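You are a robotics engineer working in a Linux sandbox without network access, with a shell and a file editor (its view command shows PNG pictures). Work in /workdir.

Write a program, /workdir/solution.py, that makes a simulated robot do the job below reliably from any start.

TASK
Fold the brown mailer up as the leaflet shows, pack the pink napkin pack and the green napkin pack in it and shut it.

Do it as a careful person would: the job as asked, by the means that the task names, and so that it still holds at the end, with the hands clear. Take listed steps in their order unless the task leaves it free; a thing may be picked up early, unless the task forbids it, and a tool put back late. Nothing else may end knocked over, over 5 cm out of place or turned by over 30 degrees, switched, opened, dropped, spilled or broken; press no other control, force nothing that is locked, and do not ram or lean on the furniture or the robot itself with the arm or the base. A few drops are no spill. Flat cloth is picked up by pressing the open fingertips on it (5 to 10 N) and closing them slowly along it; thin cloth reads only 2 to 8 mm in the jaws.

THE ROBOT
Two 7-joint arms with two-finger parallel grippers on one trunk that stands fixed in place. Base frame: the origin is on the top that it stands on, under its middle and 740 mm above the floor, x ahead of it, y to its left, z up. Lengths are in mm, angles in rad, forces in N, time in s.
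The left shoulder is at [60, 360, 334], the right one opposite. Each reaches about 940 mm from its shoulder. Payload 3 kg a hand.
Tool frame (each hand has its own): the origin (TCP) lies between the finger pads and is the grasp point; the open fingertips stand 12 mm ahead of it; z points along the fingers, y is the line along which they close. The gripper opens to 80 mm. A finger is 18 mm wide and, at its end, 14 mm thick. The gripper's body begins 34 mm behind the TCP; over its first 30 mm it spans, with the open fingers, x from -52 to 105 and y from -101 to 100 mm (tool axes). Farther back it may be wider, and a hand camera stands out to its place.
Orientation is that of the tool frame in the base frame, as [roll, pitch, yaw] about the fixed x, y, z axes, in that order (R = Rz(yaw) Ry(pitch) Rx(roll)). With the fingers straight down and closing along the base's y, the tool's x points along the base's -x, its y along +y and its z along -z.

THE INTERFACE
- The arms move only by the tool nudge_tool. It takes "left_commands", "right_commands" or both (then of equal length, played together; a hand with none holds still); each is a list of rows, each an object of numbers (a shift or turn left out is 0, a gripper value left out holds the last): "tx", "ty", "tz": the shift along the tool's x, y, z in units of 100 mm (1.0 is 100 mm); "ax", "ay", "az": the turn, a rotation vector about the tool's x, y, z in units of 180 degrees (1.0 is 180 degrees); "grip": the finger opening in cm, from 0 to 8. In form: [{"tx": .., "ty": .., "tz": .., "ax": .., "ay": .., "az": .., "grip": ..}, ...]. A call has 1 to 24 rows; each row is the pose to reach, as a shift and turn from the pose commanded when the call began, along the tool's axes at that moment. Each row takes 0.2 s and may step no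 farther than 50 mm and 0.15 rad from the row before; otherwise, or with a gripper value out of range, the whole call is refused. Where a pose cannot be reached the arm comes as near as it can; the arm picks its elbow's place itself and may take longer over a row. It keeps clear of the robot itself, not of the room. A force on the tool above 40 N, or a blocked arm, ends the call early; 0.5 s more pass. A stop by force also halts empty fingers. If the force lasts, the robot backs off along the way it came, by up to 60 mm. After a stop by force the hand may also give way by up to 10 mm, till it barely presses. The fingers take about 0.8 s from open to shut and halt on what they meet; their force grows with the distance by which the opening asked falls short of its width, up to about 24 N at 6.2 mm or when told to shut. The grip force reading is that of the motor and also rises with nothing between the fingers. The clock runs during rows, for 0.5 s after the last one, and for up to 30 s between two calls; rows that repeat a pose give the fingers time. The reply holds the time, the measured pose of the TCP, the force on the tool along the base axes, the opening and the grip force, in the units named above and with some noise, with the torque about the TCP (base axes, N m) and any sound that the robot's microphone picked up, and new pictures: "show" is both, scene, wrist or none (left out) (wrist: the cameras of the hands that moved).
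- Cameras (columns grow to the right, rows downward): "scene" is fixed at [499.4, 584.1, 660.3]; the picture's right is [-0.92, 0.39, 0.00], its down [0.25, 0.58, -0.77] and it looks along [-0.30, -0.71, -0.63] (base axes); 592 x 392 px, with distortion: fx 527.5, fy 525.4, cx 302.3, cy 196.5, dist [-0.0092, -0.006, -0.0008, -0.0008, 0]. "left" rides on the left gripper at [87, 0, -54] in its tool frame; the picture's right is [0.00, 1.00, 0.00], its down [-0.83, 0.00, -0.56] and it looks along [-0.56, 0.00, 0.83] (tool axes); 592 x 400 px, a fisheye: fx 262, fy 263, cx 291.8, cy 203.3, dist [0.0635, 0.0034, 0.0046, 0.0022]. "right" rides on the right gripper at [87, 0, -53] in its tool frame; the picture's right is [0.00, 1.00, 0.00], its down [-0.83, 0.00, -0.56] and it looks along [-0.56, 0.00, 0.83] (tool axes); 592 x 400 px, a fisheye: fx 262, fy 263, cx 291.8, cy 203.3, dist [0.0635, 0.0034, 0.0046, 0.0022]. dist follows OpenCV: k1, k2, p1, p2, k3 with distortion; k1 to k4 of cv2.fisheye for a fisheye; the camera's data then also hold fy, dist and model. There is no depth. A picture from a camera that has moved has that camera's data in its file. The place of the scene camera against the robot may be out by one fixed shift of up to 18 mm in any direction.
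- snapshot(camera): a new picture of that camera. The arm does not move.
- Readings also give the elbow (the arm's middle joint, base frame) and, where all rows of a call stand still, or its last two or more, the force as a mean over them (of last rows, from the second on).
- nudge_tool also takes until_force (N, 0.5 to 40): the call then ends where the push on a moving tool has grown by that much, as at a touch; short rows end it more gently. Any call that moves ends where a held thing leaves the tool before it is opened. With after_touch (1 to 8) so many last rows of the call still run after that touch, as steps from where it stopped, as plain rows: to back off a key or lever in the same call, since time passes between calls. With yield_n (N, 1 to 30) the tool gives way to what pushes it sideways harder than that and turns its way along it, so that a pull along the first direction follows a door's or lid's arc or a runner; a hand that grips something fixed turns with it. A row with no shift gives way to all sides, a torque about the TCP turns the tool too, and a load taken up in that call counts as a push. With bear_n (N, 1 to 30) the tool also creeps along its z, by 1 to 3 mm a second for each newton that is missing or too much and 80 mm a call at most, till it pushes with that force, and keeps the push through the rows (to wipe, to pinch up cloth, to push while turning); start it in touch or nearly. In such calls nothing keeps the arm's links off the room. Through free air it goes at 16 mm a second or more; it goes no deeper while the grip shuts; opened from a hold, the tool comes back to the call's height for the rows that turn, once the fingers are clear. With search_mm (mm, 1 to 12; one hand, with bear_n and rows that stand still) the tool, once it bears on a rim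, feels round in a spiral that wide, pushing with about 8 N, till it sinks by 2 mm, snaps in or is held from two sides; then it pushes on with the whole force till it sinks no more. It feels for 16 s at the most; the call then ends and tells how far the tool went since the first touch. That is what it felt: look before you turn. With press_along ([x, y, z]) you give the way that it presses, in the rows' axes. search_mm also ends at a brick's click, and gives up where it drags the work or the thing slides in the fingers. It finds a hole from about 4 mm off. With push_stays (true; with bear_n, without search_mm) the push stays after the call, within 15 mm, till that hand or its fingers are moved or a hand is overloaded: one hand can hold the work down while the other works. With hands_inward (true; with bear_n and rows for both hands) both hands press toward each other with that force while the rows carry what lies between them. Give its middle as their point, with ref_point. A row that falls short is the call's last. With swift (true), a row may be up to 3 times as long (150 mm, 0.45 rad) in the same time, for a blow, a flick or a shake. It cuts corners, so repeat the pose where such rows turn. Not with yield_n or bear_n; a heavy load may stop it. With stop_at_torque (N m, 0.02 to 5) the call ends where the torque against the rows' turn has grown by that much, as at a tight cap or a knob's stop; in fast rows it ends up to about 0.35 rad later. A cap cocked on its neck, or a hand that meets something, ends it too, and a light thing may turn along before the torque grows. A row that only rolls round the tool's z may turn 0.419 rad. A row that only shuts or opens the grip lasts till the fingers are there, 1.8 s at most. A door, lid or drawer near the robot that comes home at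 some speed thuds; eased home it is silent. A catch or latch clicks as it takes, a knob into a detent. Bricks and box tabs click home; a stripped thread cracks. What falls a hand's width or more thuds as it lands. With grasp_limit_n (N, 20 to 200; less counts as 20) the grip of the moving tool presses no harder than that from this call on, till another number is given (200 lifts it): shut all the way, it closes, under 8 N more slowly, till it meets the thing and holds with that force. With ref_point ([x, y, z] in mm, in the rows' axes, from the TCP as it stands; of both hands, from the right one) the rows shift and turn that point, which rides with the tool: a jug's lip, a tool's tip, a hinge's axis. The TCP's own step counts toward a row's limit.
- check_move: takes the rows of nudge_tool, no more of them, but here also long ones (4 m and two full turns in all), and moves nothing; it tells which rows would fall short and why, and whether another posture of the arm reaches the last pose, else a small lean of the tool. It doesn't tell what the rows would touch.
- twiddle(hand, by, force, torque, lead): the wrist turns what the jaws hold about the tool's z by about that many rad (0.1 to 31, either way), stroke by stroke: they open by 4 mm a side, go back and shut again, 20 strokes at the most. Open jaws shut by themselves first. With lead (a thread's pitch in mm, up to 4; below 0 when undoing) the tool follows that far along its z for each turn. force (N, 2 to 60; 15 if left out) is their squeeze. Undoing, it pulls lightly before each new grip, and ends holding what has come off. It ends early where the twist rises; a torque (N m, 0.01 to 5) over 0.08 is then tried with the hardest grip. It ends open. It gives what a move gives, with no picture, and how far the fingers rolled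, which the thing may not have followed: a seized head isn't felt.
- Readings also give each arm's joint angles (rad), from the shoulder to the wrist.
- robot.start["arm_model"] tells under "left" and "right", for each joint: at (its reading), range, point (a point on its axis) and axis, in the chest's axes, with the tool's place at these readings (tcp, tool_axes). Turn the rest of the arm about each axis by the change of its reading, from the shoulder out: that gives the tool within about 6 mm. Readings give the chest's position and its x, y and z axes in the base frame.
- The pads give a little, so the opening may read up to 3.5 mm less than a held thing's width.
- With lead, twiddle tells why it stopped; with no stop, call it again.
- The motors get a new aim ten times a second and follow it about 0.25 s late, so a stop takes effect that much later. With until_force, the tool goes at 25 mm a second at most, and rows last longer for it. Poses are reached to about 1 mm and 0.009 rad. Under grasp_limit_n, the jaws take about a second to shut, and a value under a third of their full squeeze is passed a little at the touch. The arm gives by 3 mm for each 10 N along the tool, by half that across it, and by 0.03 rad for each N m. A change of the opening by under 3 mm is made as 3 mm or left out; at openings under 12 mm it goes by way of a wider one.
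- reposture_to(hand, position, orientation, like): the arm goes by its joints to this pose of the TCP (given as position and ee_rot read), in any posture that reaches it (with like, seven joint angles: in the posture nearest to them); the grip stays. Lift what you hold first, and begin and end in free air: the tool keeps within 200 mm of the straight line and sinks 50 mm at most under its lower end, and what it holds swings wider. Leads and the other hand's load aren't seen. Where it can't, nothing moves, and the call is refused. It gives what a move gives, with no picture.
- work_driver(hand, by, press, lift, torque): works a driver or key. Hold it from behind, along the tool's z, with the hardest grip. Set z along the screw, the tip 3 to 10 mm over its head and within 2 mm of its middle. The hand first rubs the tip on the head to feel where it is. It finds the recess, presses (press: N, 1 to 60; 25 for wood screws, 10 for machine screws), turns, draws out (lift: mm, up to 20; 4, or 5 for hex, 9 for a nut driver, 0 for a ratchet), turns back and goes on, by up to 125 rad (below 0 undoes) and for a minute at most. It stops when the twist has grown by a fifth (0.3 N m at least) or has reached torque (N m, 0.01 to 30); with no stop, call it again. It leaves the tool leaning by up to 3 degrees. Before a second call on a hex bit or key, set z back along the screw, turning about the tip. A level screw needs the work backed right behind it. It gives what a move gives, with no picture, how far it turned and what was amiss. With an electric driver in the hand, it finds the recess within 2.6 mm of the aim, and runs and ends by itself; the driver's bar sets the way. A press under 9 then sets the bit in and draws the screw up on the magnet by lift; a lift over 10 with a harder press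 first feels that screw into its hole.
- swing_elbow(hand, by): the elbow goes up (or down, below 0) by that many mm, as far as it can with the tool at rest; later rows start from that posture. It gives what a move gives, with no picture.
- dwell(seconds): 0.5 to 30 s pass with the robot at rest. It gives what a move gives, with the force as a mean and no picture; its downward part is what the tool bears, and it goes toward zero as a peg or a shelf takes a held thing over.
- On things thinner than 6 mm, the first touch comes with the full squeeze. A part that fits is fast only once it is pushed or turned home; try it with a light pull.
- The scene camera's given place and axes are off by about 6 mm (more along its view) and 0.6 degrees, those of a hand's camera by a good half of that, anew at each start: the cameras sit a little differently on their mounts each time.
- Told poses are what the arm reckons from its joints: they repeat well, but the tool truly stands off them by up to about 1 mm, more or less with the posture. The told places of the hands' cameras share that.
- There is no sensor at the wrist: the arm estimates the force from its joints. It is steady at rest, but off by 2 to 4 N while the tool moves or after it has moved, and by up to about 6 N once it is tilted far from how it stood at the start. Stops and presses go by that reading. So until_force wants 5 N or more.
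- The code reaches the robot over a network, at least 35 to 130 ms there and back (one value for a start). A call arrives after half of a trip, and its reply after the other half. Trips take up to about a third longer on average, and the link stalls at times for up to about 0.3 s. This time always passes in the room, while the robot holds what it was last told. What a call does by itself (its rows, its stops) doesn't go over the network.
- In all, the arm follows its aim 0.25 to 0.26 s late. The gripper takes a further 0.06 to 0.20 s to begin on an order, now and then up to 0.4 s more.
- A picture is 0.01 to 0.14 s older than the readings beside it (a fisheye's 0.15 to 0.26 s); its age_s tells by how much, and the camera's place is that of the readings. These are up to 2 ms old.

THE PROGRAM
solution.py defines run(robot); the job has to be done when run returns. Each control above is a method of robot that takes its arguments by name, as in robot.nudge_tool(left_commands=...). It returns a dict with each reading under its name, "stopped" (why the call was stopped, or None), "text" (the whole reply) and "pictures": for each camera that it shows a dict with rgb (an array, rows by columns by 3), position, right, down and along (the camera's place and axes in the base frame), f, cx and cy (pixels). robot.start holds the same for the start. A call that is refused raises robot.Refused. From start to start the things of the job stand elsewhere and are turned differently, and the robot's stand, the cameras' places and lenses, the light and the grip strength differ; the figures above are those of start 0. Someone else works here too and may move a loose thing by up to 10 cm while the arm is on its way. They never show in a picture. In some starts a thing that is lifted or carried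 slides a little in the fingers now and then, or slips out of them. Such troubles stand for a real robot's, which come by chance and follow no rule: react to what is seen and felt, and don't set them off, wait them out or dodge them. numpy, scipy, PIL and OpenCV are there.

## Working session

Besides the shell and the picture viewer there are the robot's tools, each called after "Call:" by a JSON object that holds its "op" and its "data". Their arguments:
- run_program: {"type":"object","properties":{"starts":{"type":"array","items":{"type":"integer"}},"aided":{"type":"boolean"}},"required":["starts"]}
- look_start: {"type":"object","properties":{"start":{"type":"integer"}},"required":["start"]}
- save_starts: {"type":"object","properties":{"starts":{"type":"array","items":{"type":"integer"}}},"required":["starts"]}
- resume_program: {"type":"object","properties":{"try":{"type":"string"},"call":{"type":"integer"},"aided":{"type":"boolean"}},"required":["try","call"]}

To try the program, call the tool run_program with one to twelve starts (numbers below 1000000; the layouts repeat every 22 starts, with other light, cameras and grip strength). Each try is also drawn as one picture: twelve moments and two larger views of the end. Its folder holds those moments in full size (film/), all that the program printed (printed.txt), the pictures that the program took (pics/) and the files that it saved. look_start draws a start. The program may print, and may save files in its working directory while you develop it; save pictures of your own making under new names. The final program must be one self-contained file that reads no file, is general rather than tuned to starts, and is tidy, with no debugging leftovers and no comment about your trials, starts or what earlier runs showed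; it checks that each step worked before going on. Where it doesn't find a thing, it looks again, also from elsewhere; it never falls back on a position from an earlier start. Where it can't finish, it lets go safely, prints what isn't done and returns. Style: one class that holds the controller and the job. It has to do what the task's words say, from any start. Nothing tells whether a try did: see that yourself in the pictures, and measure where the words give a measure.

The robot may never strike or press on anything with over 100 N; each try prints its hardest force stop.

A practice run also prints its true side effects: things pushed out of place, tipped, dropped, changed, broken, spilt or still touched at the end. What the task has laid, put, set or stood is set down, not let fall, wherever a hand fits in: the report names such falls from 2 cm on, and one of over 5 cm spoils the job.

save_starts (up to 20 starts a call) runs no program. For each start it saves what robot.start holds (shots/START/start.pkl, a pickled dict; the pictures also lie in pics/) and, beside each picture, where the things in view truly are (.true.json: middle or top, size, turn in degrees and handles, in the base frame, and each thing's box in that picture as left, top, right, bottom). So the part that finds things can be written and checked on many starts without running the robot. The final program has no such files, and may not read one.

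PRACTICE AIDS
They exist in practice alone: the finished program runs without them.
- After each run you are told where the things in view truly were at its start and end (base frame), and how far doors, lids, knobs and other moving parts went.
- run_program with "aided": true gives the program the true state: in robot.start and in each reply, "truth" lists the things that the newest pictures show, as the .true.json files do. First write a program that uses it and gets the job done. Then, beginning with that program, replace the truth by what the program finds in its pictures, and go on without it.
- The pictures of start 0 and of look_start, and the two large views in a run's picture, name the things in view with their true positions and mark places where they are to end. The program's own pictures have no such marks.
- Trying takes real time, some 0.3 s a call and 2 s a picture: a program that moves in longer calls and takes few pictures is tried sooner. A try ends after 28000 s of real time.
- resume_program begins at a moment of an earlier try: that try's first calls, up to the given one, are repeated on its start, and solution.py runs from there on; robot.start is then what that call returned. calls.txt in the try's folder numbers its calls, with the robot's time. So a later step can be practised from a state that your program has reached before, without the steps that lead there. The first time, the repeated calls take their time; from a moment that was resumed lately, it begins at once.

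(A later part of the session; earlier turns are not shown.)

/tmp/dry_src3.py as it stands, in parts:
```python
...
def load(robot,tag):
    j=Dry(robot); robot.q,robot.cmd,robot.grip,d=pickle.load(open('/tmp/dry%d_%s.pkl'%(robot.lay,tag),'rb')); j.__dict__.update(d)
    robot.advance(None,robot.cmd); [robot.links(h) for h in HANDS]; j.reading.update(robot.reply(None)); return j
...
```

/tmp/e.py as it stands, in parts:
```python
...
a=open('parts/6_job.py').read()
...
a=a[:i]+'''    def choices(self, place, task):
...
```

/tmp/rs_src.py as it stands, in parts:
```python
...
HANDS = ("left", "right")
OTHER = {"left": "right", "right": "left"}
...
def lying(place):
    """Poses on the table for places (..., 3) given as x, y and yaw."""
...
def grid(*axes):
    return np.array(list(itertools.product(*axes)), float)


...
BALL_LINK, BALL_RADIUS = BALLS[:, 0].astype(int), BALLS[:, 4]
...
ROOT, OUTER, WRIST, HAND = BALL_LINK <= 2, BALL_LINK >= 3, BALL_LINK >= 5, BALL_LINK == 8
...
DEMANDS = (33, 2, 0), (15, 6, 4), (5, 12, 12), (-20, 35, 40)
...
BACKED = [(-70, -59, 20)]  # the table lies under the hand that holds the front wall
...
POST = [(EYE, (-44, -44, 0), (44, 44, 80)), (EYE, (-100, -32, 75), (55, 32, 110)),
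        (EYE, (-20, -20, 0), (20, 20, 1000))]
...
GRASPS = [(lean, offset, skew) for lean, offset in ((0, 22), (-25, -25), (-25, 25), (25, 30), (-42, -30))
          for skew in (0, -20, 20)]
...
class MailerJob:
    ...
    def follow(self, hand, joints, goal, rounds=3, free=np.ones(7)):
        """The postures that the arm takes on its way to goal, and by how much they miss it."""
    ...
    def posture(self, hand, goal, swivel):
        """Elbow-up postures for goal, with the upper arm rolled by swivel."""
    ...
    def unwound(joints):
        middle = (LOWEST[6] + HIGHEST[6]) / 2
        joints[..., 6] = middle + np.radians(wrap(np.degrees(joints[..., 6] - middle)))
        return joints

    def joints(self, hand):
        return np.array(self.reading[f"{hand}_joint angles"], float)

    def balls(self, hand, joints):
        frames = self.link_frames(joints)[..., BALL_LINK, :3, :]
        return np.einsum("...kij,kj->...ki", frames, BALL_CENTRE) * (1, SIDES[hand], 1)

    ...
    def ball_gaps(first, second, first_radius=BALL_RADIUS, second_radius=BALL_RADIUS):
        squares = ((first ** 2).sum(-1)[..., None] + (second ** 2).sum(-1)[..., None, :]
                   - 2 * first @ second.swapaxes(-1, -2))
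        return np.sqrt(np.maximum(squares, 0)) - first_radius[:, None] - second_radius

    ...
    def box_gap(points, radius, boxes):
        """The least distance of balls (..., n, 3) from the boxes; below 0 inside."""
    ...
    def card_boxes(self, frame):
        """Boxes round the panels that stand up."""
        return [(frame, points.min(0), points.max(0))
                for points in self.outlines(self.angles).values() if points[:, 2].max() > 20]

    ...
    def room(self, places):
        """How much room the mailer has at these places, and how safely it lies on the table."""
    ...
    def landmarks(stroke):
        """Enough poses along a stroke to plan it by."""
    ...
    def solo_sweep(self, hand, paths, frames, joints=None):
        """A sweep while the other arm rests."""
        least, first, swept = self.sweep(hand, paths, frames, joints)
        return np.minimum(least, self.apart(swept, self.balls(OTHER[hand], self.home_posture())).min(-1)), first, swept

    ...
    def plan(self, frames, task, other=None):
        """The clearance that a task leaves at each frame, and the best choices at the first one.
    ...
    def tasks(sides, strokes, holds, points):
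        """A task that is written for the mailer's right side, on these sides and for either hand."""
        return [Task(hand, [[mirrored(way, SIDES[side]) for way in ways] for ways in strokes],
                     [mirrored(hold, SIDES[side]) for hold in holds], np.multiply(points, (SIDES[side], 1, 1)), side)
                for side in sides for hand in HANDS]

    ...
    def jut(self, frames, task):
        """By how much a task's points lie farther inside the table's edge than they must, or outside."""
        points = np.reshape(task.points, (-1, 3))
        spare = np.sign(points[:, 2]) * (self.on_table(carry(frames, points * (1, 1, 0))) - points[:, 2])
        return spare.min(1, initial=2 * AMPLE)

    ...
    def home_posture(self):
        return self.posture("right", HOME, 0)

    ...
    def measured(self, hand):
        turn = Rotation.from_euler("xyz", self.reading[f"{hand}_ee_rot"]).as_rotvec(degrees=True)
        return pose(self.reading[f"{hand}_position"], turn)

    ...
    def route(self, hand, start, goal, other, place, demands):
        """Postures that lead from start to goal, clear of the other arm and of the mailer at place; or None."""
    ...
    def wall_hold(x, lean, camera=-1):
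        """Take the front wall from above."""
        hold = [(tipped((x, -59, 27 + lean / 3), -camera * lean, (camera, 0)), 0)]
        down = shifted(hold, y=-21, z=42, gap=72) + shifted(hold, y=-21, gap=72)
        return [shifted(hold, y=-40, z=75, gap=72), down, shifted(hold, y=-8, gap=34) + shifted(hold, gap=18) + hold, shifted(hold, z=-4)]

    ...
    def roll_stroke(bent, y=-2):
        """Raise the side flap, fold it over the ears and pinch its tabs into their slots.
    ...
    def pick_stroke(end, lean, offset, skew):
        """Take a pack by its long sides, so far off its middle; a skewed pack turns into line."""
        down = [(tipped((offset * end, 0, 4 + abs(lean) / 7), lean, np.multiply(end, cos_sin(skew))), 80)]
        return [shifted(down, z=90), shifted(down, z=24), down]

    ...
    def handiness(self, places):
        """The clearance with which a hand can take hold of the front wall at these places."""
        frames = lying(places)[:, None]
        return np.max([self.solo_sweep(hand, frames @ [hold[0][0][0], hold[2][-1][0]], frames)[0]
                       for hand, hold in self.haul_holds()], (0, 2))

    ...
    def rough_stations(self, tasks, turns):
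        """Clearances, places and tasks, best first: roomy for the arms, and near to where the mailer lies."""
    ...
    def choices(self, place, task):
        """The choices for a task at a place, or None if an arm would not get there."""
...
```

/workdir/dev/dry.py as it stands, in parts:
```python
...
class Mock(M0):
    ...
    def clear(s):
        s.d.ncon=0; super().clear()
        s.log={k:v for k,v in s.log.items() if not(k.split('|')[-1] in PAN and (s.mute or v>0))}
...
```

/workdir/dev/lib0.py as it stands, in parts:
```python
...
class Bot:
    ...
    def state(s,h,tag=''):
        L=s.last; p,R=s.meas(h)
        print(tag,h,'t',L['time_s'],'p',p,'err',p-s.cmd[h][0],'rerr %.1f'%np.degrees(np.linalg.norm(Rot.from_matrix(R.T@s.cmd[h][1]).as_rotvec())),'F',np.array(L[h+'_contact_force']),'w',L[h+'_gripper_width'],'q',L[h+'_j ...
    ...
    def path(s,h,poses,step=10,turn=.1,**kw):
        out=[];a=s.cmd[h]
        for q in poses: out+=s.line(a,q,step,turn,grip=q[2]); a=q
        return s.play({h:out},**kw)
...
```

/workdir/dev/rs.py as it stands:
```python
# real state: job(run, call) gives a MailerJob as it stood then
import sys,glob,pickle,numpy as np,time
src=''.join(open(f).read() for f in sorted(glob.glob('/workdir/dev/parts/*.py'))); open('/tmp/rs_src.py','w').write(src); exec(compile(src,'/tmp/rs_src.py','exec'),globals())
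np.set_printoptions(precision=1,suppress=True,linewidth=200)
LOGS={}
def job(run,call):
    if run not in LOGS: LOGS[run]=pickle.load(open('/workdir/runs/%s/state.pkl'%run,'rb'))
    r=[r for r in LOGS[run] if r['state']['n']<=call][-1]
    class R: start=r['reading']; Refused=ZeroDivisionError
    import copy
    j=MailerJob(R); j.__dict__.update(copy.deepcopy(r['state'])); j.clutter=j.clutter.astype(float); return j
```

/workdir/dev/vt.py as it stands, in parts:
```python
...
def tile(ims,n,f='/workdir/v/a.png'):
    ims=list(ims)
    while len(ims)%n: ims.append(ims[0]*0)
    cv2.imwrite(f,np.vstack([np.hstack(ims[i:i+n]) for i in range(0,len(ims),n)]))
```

View /workdir/v/a.png

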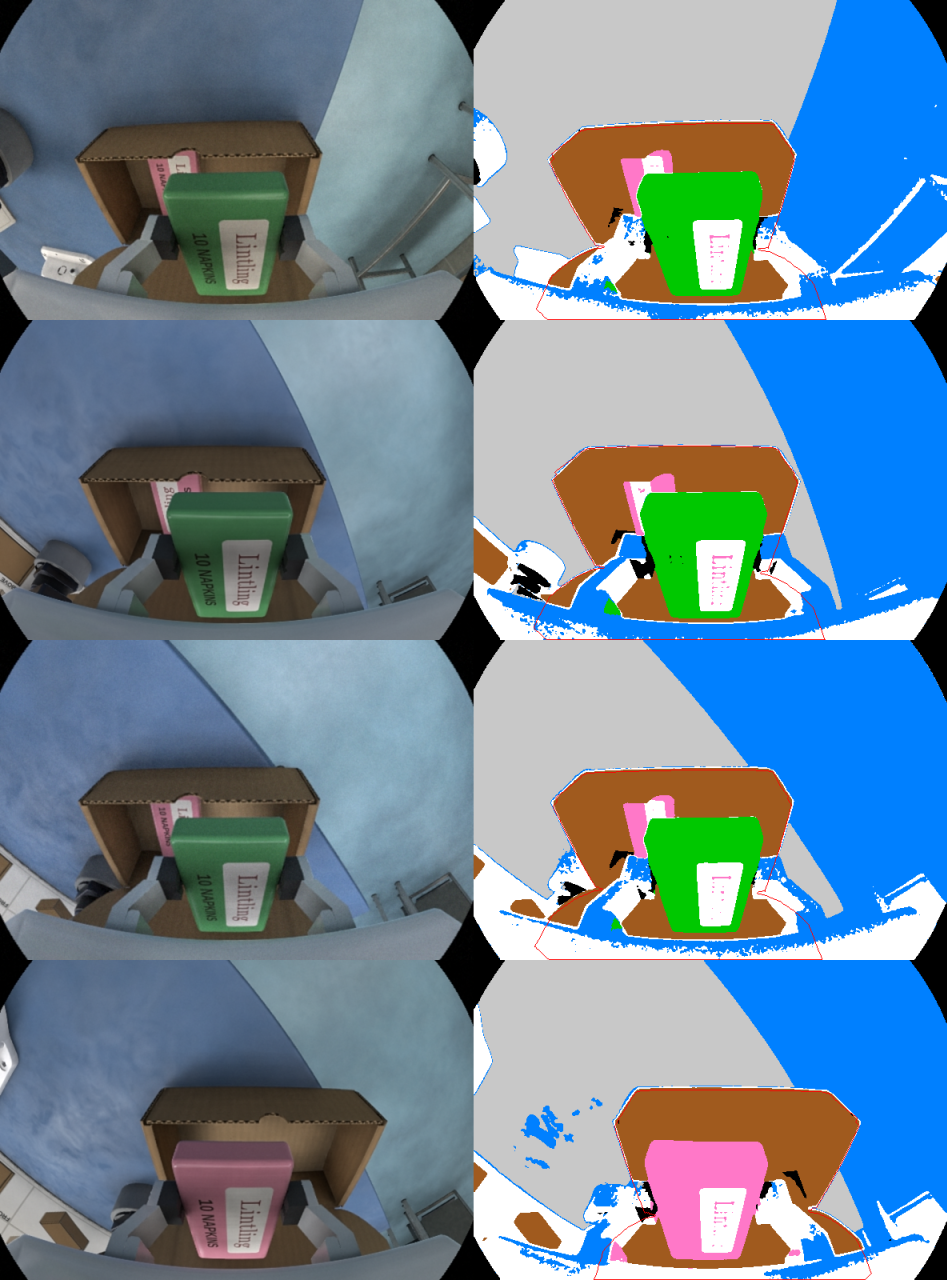

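```bash
cd /workdir/dev; awk '/== rolling/{f=1} f' /workdir/runs/063_start74/log.txt | grep -v "^[0-9]* [a-z_]* M" | cut -c1-165 | head -20; awk '/== rolling/{f=1} f' /workdir/runs/063_start82/log.txt | grep -v "^[0-9]* [a-z_]* M" | cut -c1-200 | tail -22; cat > t35.py <<'P'
from rs import *
j=job(sys.argv[1],int(sys.argv[2])); side=sys.argv[3]; print(j.place,j.table); j.failures=[]
holds = [j.wall_hold(-70, *hold) for hold in ((22, -1), (11, -1), (0, 1), (22, 1))]
points = BACKED + [(98, -8, 5)]
T=j.tasks([side], [[j.roll_stroke(False)]], holds, points)
def ev(task,places): return np.array([j.jut(lying(places),task), j.room(places)+10, j.plan(lying(places),task)[0], j.handiness(places)+3])
t0=time.time()
for gap,place,task in itertools.islice(j.rough_stations(T,range(-180,180,15)),14):
    o='%.0f %s %s %s'%(gap,place,task.hand,j.choices(place,task) is not None)
    for size in (1,1,1,.5):
        P=place+size*grid((0,-8,8),(0,-10,10),(0,-7,7)); g=ev(task,P); k=g.min(0).argmax(); place=P[k]
    print(o,'->',place,g[:,k],j.choices(place,task) is not None,'t%.0f'%(time.time()-t0),flush=True)
P
export OMP_NUM_THREADS=1; python3 t35.py 063_start74 480 right > /tmp/a.txt & python3 t35.py 063_start82 450 right > /tmp/b.txt; wait; cat /tmp/a.txt /tmp/b.txt
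```

```text
== rolling the side walls: call 380 t827 cpu81
haul right [243.1  22.2  31.1] [264.   41.1  31.1] [185.   60.   31.1]
  383 glance [ 0.3  2.2 -0.3] 0.001 0.001 true [ 1.9 -0.2  0.9]
392 find[0.001] [185.5  61.3  30.5] err [ 1.2 -1.   0.5] lfe=76+12 lbe=83+3 rbe=87+3 BAD
prepared left side right [185.5  61.3  30.5] hold [2] cpu4 gap 20
  396 glance [ 1.  -1.4  0.3] 0.006 0.005 true [ 1.5 -0.3  0.5]
416 find[0.002] [183.7  62.9  30.2] err [ 1.6 -1.9  0.8] lfe=76+12 rbe=87+3 BAD
Setback (rolling the side walls): there is no place where the arms can do the next step.
424 find[0.002] [185.4  64.   30.4] err [-0.5 -2.   0.6] lfe=76+12 rbe=87+3 BAD
Setback (rolling the side walls): there is no place where the arms can do the next step.
432 find[0.002] [185.3  63.9  30.4] err [-0.4 -2.   0.6] lfe=76+12 rbe=87+3 BAD
Setback (rolling the side walls): there is no place where the arms can do the next step.
440 find[0.002] [185.4  63.8  30.4] err [-0.4 -1.9  0.6] lfe=76+12 rbe=87+3 BAD
Setback (rolling the side walls): there is no place where the arms can do the next step.
448 find[0.003] [185.7  63.7  30.4] err [-0.6 -1.6  0.6] lfe=76+12 rbe=87+3 BAD
Setback (rolling the side walls): there is no place where the arms can do the next step.
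456 find[0.003] [185.7  63.7  30.4] err [-0.6 -1.6  0.6] lfe=76+12 rbe=87+4 BAD
Setback (rolling the side walls): there is no place where the arms can do the next step.
464 find[0.003] [185.5  63.8  30.4] err [-0.4 -1.8  0.6] lfe=76+12 rbe=87+4 BAD
Setback (rolling the side walls): there is no place where the arms can do the next step.
  694 glance [ 2.4  0.6 -0. ] 0.022 0.023 true [ 1.5  1.6 -0.2]
   posture left off 0.47 False
   posture left off 0.41 True
  704 glance [ 1.4 -3.3  0. ] 0.001 0.000 true [-0.   0.  -0.2]
716 find[0.006] [231.7 404.2 114. ] err [-0.7 -1.1 -1. ] lbe=85+5 rw=-68+164 BAD
prepared right side left [231.7 404.2 114. ] hold [0] cpu96 gap 13
  720 glance [ 2.  -1.6 -0.1] 0.071 0.070 true [ 1.3 -0.2 -1. ]
Setback (rolling the side walls): the right hand was stopped in row 9 (right hand): the force on the tool passed its limit at 40 N (the readings are from after the stop); the commanded pose is now the
   posture right off 0.15 False
749 find[0.05, 0.043] [211.9 453.4 114.5] err [-0.4 -2.1 -0.5] lbe=84+6 rwt=87+3 rw=-67+163 BAD
haul left [211.9 453.4 114.5] [293.5 406.7  92. ] [275.  360.   69.5]
haul right [275.  360.   69.5] [241.5 380.   80.5] [208.  400.   91.5]
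  755 glance [ 2.1 -0.5 -0.3] 0.023 0.023 true [ 2.1  0.6 -0.5]
  771 glance [-0.3 -0.6  0.9] 0.012 0.008 true [-1.  -1.   0.5]
   TEXT 777 right hand out of reach, approached as far as the arm can: row 5 (row 5: the arm would meet the other arm; short by 10.0 mm and 0.0 rad)
Setback (rolling the side walls): the right hand fell short of its aim.
   TEXT 778 right hand out of reach, approached as far as the arm can: row 5 (row 5: the arm would meet the other arm; short by 10.0 mm and 0.0 rad)
   TEXT 779 right hand out of reach, approached as far as the arm can: row 5 (row 5: the arm would meet the other arm; short by 10.0 mm and 0.0 rad)
   TEXT 780 right hand out of reach, approached as far as the arm can: row 5 (row 5: the arm would meet the other arm; short by 10.0 mm and 0.0 rad)
788 find[0.004] [213.9 398.3  93.9] err [-0.4 -2.  -0.9] fw=91-6 lbe=86+4 rwt=87+3 riw=93-3 rw=-67+169 BAD
NOT DONE rolling the side walls did not work
== end: call 788 t1837 cpu660
[185.7  63.7  30.4] [[ -1.    0.  445.6]
 [ -0.   -1.  445. ]
 [  1.   -0.  298. ]
 [  0.    1.  848.6]]
10 [200.  100.  -74.6] left False -> [228.   95.  -71.1] [40.8 49.6 17.4 32.8] False t41
10 [230.  120.  -59.6] left False -> [246.  120.  -66.6] [15.6 32.5 15.6 53. ] False t56
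8 [185.  140.  -44.6] left False -> [185.  145.  -44.6] [44.  18.2  7.9 33. ] False t75
8 [170.  -80.   15.4] right False -> [ 162.  -100.     8.4] [32.2 12.4 12.  22.5] False t99
5 [ 170.  -120.     0.4] right False -> [ 186.  -115.     0.4] [ 8.1 17.2  7.9 22.8] False t118
3 [125.  -80.   15.4] right False -> [145.  -80.   22.4] [44.  15.8 15.2 18.4] False t136
2 [125.  -60.   30.4] right False -> [141.  -80.   23.4] [44.  17.6 15.1 18.2] False t150
2 [185.  120.  -59.6] left False -> [197.  105.  -73.6] [44.  80.3  9.6 18.8] False t168
5 [ 125.  -120.  -149.6] left False -> [ 129.  -120.  -149.6] [44.  13.6  5.3 10.2] False t198
4 [ 125.  -160.   195.4] left False -> [ 125.  -160.   195.4] [44.   3.6  3.9  4.7] False t218
0 [ 95.  -80.   30.4] right False -> [ 87.  -80.   33.9] [44.   4.1  6.6  4.3] False t233
8 [260.   20.  -74.6] right True -> [264.   25.  -78.1] [16.1 12.2 10.6 33.4] True t247
3 [260.  -20.  -74.6] right True -> [264.   15.  -78.1] [16.1 12.1 10.1 33. ] True t253
4 [185.  140.    0.4] right True -> [189.  145.    3.9] [ 6.7 41.4  6.7 75.3] True t260
[183.9 140.3  37.2] [[ -0.    1.  848.9]
 [ -1.   -0.  440.2]
 [  0.   -1.  443.9]
 [  1.    0.  298.2]]
7 [ 170.  -100.     7.2] right False -> [ 186.  -100.     7.2] [ 9.4 25.1  9.4  8. ] False t43
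9 [215.  100.  -67.8] left False -> [235.   85.  -71.3] [34.3 44.6 26.2 28.7] False t56
12 [ 125.  -140.   202.2] left False -> [ 129.  -140.   202.2] [44.  15.7 12.7 19.5] False t82
3 [185.  140.  -52.8] left False -> [185.  145.  -45.8] [44.  16.2  7.4 31.2] False t94
4 [ 125.  -100.     7.2] right False -> [ 153.  -100.     7.2] [42.4 12.   8.8  6.3] False t117
2 [155.  -80.   22.2] right False -> [183.  -90.   11.7] [13.  24.1  7.1  6.1] False t129
1 [185.  120.  -67.8] left False -> [213.   95.  -71.3] [44.  66.5 12.  26.9] False t143
2 [245.  140.  -67.8] left False -> [245.  105.  -67.8] [18.4 35.  18.4 43. ] False t164
0 [  20.  -180.   172.2] left False -> [  20.  -180.   172.2] [44.  14.3  1.2  0.2] False t193
2 [215.  540.   67.2] left True -> [227.  550.   60.2] [ 7.2  6.   6.4 72.4] True t199
4 [275.   20.  -82.8] right True -> [267.   15.  -79.3] [16.2 12.1 12.4 31.7] True t205
4 [185.  140.    7.2] right True -> [189.  140.    3.7] [ 5.1 66.4  5.1 73.2] True t212
4 [260.   40.  -67.8] right True -> [264.   25.  -78.3] [17.4 15.1 10.9 33.6] True t216
1 [260.    0.  -67.8] right True -> [268.  -20.  -74.8] [ 7.7 11.7  7.7 35.1] True t220
```

```bash
cd /workdir/dev; cat > t36.py <<'P'
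from rs import *
import re,glob
for f in sorted(glob.glob('/workdir/runs/0[56]*_start*/log.txt')):
    run=f.split('/')[-2]; seen=-9
    for l in open(f):
        m=re.match(r'\s+TEXT (\d+) (\w+) hand out of reach.*would meet the (.*?);',l)
        if m and int(m[1])>seen+6:
            seen=int(m[1])
            try: j=job(run,seen)
            except Exception as e: continue
            h=m[2]; a,b=j.balls(h,j.joints(h)),j.balls(OTHER[h],j.joints(OTHER[h])); g=j.ball_gaps(a,b); o=[]
            for k in np.argsort(g.ravel())[:3]: i,k2=np.unravel_index(k,g.shape); o.append('%d(l%d)-%d(l%d):%.0f'%(i,BALL_LINK[i],k2,BALL_LINK[k2],g[i,k2]))
            own=j.ball_gaps(a[WRIST],a[ROOT],BALL_RADIUS[WRIST],BALL_RADIUS[ROOT]).min(); post=j.box_gap(a[OUTER],BALL_RADIUS[OUTER],POST)
            print(run,seen,h,m[3],*o,'own %.0f post %.0f'%(own,post),j.measured(h)[:3,3])
    LOGS.clear()
P
python3 t36.py
```

```text
056_start51 165 left other arm 31(l8)-34(l8):168 31(l8)-32(l8):168 39(l8)-32(l8):174 own 242 post 259 [545.3   5.4 -21.5]
061_start53 69 left other arm 21(l5)-7(l2):2 20(l5)-7(l2):20 21(l5)-8(l2):32 own 210 post 49 [ 269.  -301.9  108.9]
063_start69 585 left robot's body 36(l8)-3(l1):39 36(l8)-1(l0):44 38(l8)-0(l0):75 own 169 post 42 [  67.8 -189.5   59.8]
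063_start82 477 right other arm 25(l6)-7(l2):6 21(l5)-7(l2):7 20(l5)-7(l2):9 own 234 post 127 [300.9 413.6 124.3]
063_start82 777 right other arm 21(l5)-7(l2):4 20(l5)-7(l2):16 21(l5)-8(l2):57 own 236 post 203 [302.9 360.1 105.5]
```

```bash
cd /workdir/runs; grep -v "^[0-9]* [a-z_]* M" 063_start69/log.txt | cut -c1-165 | head -24; grep -B8 -A8 "finds no free" 063_start69/log.txt | cut -c1-150; grep -B8 -A4 "finds no free" 063_start82/log.txt | cut -c1-150;  grep "^pick\|^set down\|==" /tmp/d3.txt | cut -c1-120 | head -20
```

```text
  36 pack pink [  28.  -137.4  117.1] err [0.  0.6 0.1] z 8.0 tilt 0
  36 pack green [198.8 527.   50.8] err [ 0.8 -2.   0.8] z 8.0 tilt 0
36 survey [165.3 171.6  95.5] err [0.4 0.3 0.5]  
table [[-1.0, 0.002, 443.475], [-0.002, -1.0, 445.675], [1.0, -0.002, 299.344], [0.002, 1.0, 850.068]]
== laying the green pack aside: call 36 t50 cpu5
== laying the pink pack aside: call 36 t50 cpu5
== raising the front wall: call 36 t50 cpu22
drag [  79.7 -111.6]
  40 glance [-1.9  0.2 -0.2] 0.000 0.000 true [-0.3  0.4  0.5]
51 find[0.0] [236.2  79.1  88.4] err [ 0.9 -0.8  0.6]  
prepared left side right [236.2  79.1  88.4] hold [0] cpu3 gap 30
  57 glance [ 0.2 -0.5  0.1] 0.002 0.001 true [0.8 0.9 0.6]
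78 find[0.0] [235.   80.2  89. ] err [ 0.8 -1.  -0. ]  
== raising the back wall: call 78 t153 cpu26
haul right [235.   80.2  89. ] [225.  100.1 179. ] [215. 120. 269.]
  81 glance [-0.1 -0.4 -0.3] 0.001 0.001 true [ 1.   0.8 -0. ]
94 find[0.0] [214.  118.1 -91.2] err [-0.9 -0.   0.2]  
prepared left side left [214.  118.1 -91.2] hold [0] cpu4 gap 22
  98 glance [ 0.2 -1.5 -0. ] 0.005 0.003 true [-0.   0.9  0.2]
132 find[0.0] [213.2 118.6 -91. ] err [-1.4 -0.2 -0. ]  
== folding the ears: call 132 t282 cpu31
haul right [213.2 118.6 -91. ] [256.6  79.3   6.5] [200.  40. 104.]
Setback (folding the ears): the right arm finds no free way.
140 find[0.0] [214.1 119.3 -90.7] err [-0.7 -1.1 -0.3]  
119 fold M-2-0+0 bw=140 lbe=-5 rbe=-5 |l F-4,5,13 w0.0 e6
120 fold M-2-0+0 bw=144 lbe=-14 rbe=-14 |l F-6,4,24 w0.0 e9
123 away M-2-1+0 bw=88 |l F-0,-2,-0 w0.0
127 leave_hold M-2-1+0  |r F0,1,0 w79.6
128 leave_hold M-2-1+0  |r F1,2,0 w79.6
132 find[0.0] [213.2 118.6 -91. ] err [-1.4 -0.2 -0. ]  
== folding the ears: call 132 t282 cpu31
haul right [213.2 118.6 -91. ] [256.6  79.3   6.5] [200.  40. 104.]
Setback (folding the ears): the right arm finds no free way.
140 find[0.0] [214.1 119.3 -90.7] err [-0.7 -1.1 -0.3]  
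haul right [214.1 119.3 -90.7] [257.   79.7   6.8] [200.   40.  104.3]
  153 glance [-1.9 -0.7 -0.1] 0.001 0.001 true [-1.1  0.7 -0.3]
154 take_hold M-1-1-0  |r F1,1,1 w71.6
155 close M-2-1-0 fw=90 bw=85 |r F-0,1,2 w2.5
156 grip M-2-1-0  |r F-0,0,3 w2.5
159 haul M+80-14-165 bw=80 |r F1,2,1 w2.5
160 leave_hold M+0+1-0 fw=79 |r F-0,1,1 w71.6
173 fold M+1-1-1 bw=140 lbe=-5 rbe=-5 |r F4,6,16 w0.0 e5
174 fold M+1-1-1 bw=144 lbe=-14 rbe=-14 |r F5,7,25 w0.0 e9
177 away M+2-1-1 bw=88 |r F0,3,-1 w0.0
181 leave_hold M+1-1-1  |l F-0,-0,0 w79.9
182 leave_hold M+1-1-1  |l F0,-1,-1 w79.9
186 find[0.0] [ 212.4 -119.8  -86.6] err [ 0.2  0.6 -0.4]  
== folding the ears: call 186 t377 cpu22
haul left [ 212.4 -119.8  -86.6] [ 256.2  -79.9 -184.1] [ 200.   -40.  -281.6]
Setback (folding the ears): the left arm finds no free way.
194 find[0.0] [ 214.  -121.5  -86.7] err [-1.5 -1.  -0.3]  
haul left [ 214.  -121.5  -86.7] [ 257.   -80.7 -184.2] [ 200.   -40.  -281.7]
  205 glance [-1.9  2.6 -0.4] 0.004 0.000 true [-1.   1.5 -0.3]
206 take_hold M-2-1-0  |l F-1,-1,-0 w71.7
== laying the green pack aside: call 19 t39 cpu1
== laying the pink pack aside: call 19 t39 cpu1
pick left pink [  28. -138.  -63.] [ 0.4  0.9  1.2  2.1 -0.7  1.2  1. ] lean 25
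set down [160. 680. 330.]
== raising the front wall: call 40 t76 cpu5
== raising the back wall: call 86 t169 cpu10
== folding the ears: call 140 t294 cpu24
== rolling the side walls: call 302 t624 cpu59
== packing the pink pack: call 450 t979 cpu173
pick left pink [160. 680. 330.] [-1.2 -0.1  0.   2.9  0.   0.3  1.4] lean 0
== packing the green pack: call 484 t1059 cpu177
pick left green [198. 529.  50.] [-0.9 -0.1  0.   2.9 -0.   0.8 -0. ] lean 25
set down [220. 660. 270.]
pick left green [220. 660. 270.] [-1.1 -0.  -0.   2.9  0.   0.3 -2.7] lean 0
== folding the lid's wings: call 521 t1132 cpu180
== creasing the tuck: call 601 t1297 cpu223
== folding the tuck: call 650 t1398 cpu260
== shutting the lid: call 661 t1427 cpu260
== end: call 679 t1477 cpu261
```

```bash
cd /workdir/runs; for s in 66 73 68; do grep -B7 -A6 "^Setback" 063_start$s/log.txt | cut -c1-150; echo; done; grep -n "F.*stopped\|TEXT" 063_start71/log.txt | cut -c1-170; for s in 75 68 78 66 70 71 73 83; do echo $s $(grep " shut_lid" 063_start$s/log.txt | tail -1 | cut -c1-100) $(grep " find" 063_start$s/log.txt | tail -1| cut -c1-100); done
```

```text
482 find[0.0] [ 290.6  -21.  -143.5] err [ 0.7 -1.7  0.5] ld=8+3 low=90+4 
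== packing the pink pack: call 482 t1022 cpu59
pick right pink [ 259.7 -489.3   51.1] [-0.1 -0.1 -0.   2.9 -0.8  0.9 -0.3] lean 42
485 above M+1-2+1  |r F-1,-1,-0 w79.7
  487 pack pink [ 259.  -491.    51.5] err [-2.  -3.  -0.5] z 8.0 tilt 0
488 pick M+1-2+1  |r F-0,-2,0 w79.7
489 down M+1-2+1  |r F-1,-1,1 w79.7
Setback (packing the pink pack): the right hand was stopped in row 5 (right hand): the force on the tool changed by as much as was asked; the commande
490 free M+1-2+1  |r F0,-1,-1 w79.7
491 rise M+1-2+1  |r F-1,-2,-0 w79.7
  497 pack pink [ 329.1 -431.1   52.4] err [-0.9 -1.1 -0.6] z 8.0 tilt 0
501 find[0.0] [ 290.   -20.6 -143.5] err [ 0.5 -1.1  0.5] ld=8+3 low=90+4 
haul left [ 290.   -20.6 -143.5] [ 297.5  -10.3 -143.5] [ 305.     0.  -143.5]
  509 glance [ 0.3 -1.1  0.5] 0.002 0.002 true [-1.   0.6  0.5]

== packing the pink pack: call 479 t1048 cpu51
prepared right side None [274.1  25.8  -5.9] hold [] cpu0 gap 33
pick right pink [ 342.4 -561.5   89. ] [-0.6 -0.1 -0.   2.9  0.   0.3  1. ] lean 0
486 above M+0-3-0  |r F-1,1,0 w80.0
  488 pack pink [ 339.7 -563.7   89.9] err [-0.3 -2.7  0.9] z 8.0 tilt 0
489 pick M+0-3-0  |r F1,2,2 w80.0
490 down M+0-3-0  |r F1,-1,-1 w80.0
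Setback (packing the pink pack): the right hand was stopped in row 5 (right hand): the force on the tool changed by as much as was asked; the commande
491 free M+0-3-0  |r F3,-1,-3 w80.0
492 rise M+0-3-0  |r F-1,2,0 w80.0
  497 pack pink [ 361.5 -516.7   90.1] err [ 0.5 -1.7  1.1] z 8.0 tilt 0
501 find[0.0] [275.9  25.3  -5.8] err [-1.7 -2.5 -0.2] fw=90-6 lwt=87+3 
haul right [275.9  25.3  -5.8] [283.   12.6 -13.3] [290.    0.  -20.8]
  504 glance [-2.4 -4.2 -0.5] 0.015 0.001 true [-1.9 -2.3 -0.2]

== laying the green pack aside: call 36 t49 cpu5
pick left green [260.1 419.1  66.5] [-1.3 -0.3  0.9  3.   0.5  0.9 -0.1] lean 25
43 above M+0+0+0  |l F-0,-0,1 w79.9
  45 pack green [258.4 416.9  65.7] err [ 0.4  0.9 -0.3] z 8.0 tilt 0
46 pick M+0+0+0  |l F-0,-0,0 w79.9
47 down M+0+0+0  |l F-1,-1,2 w79.9
48 pick M+0+0+0  |l F-1,-1,2 w47.9
Setback (laying the green pack aside): the green pack is not in the hand.
49 free M+0+0+0  |l F-1,-1,-0 w72.1
50 rise M+0+0+0  |l F0,-2,-1 w72.1
  56 pack green [337.5 372.5  60.6] err [ 2.5 -0.5 -0.4] z 8.0 tilt 0
60 find[0.001] [218.3 120.4 101.7] err [-1.3  0.6  0.3]  
pick left green [337.5 372.5  60.6] [-0.2 -0.1 -0.   2.8  0.5  0.8  0.4] lean 25
64 above M-1+1+0  |l F-1,0,1 w79.9

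267:   TEXT 495 the left forearm leant on something, up to 4 N
75 845 shut_lid M+0-3-0 ld=89 t=91 rw=89 |r F1,2,3 w70.6 855 find[0.0] [263.8 25.8 -82.7] err [ 2.2 3. -0.3] bw=91-3 lfe=90-3 lbe=90-3 low=90+4 lwt=87+3 l
68 759 shut_lid M-1+4-0 ld=90 t=90 |r F0,-0,3 w70.4 771 find[0.0] [ 315.2 -11.1 -121.3] err [ 0.1 -0.2 0.3] lwt=87+3 rw=90-12 BAD
78 923 shut_lid M+1+0-0 ld=90 t=90 |r F1,-2,3 w70.4 933 find[0.0] [183.2 -1.2 112.8] err [-2.8 -1.9 -0.8] bw=91+3 lw=89-5 row=90+4 rwt=86+3 riw=93-3 BA
66 739 shut_lid M+2-7-0 ld=90 t=90 |l F-2,-2,5 w70.3 751 find[0.0] [315. 2.1 -86.5] err [3.2 0.8 0.5] lfe=90-3 low=90+3 lwt=94-4 liw=86+4 lw=89-5 BAD
70 758 shut_lid M+3-11+1 ld=89 t=91 |r F-0,-0,4 w70.3 e2 768 find[0.0] [ 356.6 -5.9 -117. ] err [-1.4 -1.4 0. ] bw=91+3 lw=93+4 row=90+4 rwt=84+6 riw=96-6
71 752 shut_lid M-0+4+0 ld=90 t=90 |r F-0,-1,4 w70.2 764 find[0.0] [ 321.7 -13.5 -115.6] err [-0.6 0.1 0.6] lwt=87+3 lw=91+4 row=90+5
73 759 shut_lid M+2+1+0 ld=90 t=90 |r F1,0,2 w70.0 769 find[0.0] [ 321.5 7.1 -118.3] err [ 0.8 -1.2 -0.7] ld=90-4 lwt=87+3 liw=93-3 row=90+3 rw=89-4
83 1054 shut_lid M+2-13+1 ld=90 t=90 |r F1,1,4 w70.6 e2 1064 find[0.0] [ 360.5 1.5 -116.2] err [ 3.8 -2.1 -0.8] ld=90+8 low=90+4 lw=95+3 rwt=85+4 riw=94-
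```

```bash
cd /workdir/dev; cat > t37.py <<'P'
from rs import *
def scan(j,colour,grasps):
    frame, mailer = lying(j.packs[colour]), lying(j.place); boxes=j.card_boxes(mailer); home=j.home_posture(); out=[]
    for hand in HANDS:
        for (lean, offset, skew), end in itertools.product(grasps, (1, -1)):
            stroke = j.pick_stroke(end, lean, offset, skew); path = frame @ j.landmarks(stroke)
            seeds = np.tile(j.posture(hand, path[0], 0), (75, 1))
            swing, seeds[:, 2], seeds[:, 4] = grid((-1.1, 0, 1.1), (-1.1, -0.5, 0, 0.5, 1.1), (-2.2, -1, 0, 1, 2.2)).T
            seeds[:, 0] += swing; seeds[:, 3] = np.minimum(seeds[:, 3], 2.8)
            seeds = j.unwound(j.follow(hand, seeds, path[0], 20)[0])
            least, _, swept = j.solo_sweep(hand, path[None], mailer[None, None], seeds[None]); least=least[0]
            k=least.argmax(); out.append((least[k],hand,lean,offset,skew,end,seeds[k]))
    for o in sorted(out,key=lambda o:-o[0])[:8]:
        print('%.0f'%o[0],*o[1:],[j.route(o[1],home,o[-1],home,j.place,DEMANDS[:k]) is not None for k in (2,3)],flush=True)
j=job('063_start69',36); print(j.packs,j.place); scan(j,'pink',GRASPS)
P
time python3 t37.py;  grep -n " M[+-]" /workdir/runs/063_start69/log.txt | head -3; python3 - <<'P'
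import pickle
L=pickle.load(open('/workdir/runs/063_start69/state.pkl','rb')); last=None
for r in L:
    t=r['state']['truth'].get('pink napkin pack'); c=t and (tuple(t['centre']),t['yaw'])
    if c!=last: print(r['state']['n'],c); last=c
    if r['state']['n']>560: break
P
```

```text
{'pink': array([  28. , -137.4,  117.1]), 'green': array([198.8, 527. ,  50.8])} [165.3 171.6  95.5]
11 left -25 25 0 1 [ 2.7  0.8 -1.2  2.1  0.9  1.4 -0.1] [False, False]
10 left -25 25 -20 1 [ 2.7  0.9 -1.2  2.1  0.8  1.4 -0.4] [False, False]
3 right -25 25 20 -1 [ 0.8 -0.9  1.5  3.   0.9  1.1 -1.1] [False, True]
-0 left 0 22 0 -1 [ 2.7  0.7 -1.1  2.3  0.9  0.8 -3.2] [False, False]
-0 left 0 22 20 -1 [ 2.7  0.7 -1.1  2.3  0.9  0.8 -2.9] [False, False]
-5 left -25 25 20 1 [ 0.3  0.9  1.2  2.2 -0.7  1.   1.3] [True, True]
-9 left 0 22 -20 -1 [ 2.6  0.5 -0.9  2.3  0.7  0.7 -3.5] [False, False]
-10 right -25 25 20 1 [ 2.5 -0.3 -0.6  3.1  2.   0.   0.5] [True, True]
10:41 drag M+0+0+0  |r F-2,-1,-0 w60.1
11:42 down M+1+0+0  |r F-5,-0,6 w59.8 e3
12:44 drag M-25-21-7  |r F-2,2,5 w60.1
1 ((28.0, -138.0, 8.0), -63.0)
87 ((62.0, -217.0, 8.0), -101.0)
real	1m0.422s
user	0m59.767s
sys	0m0.141s
```

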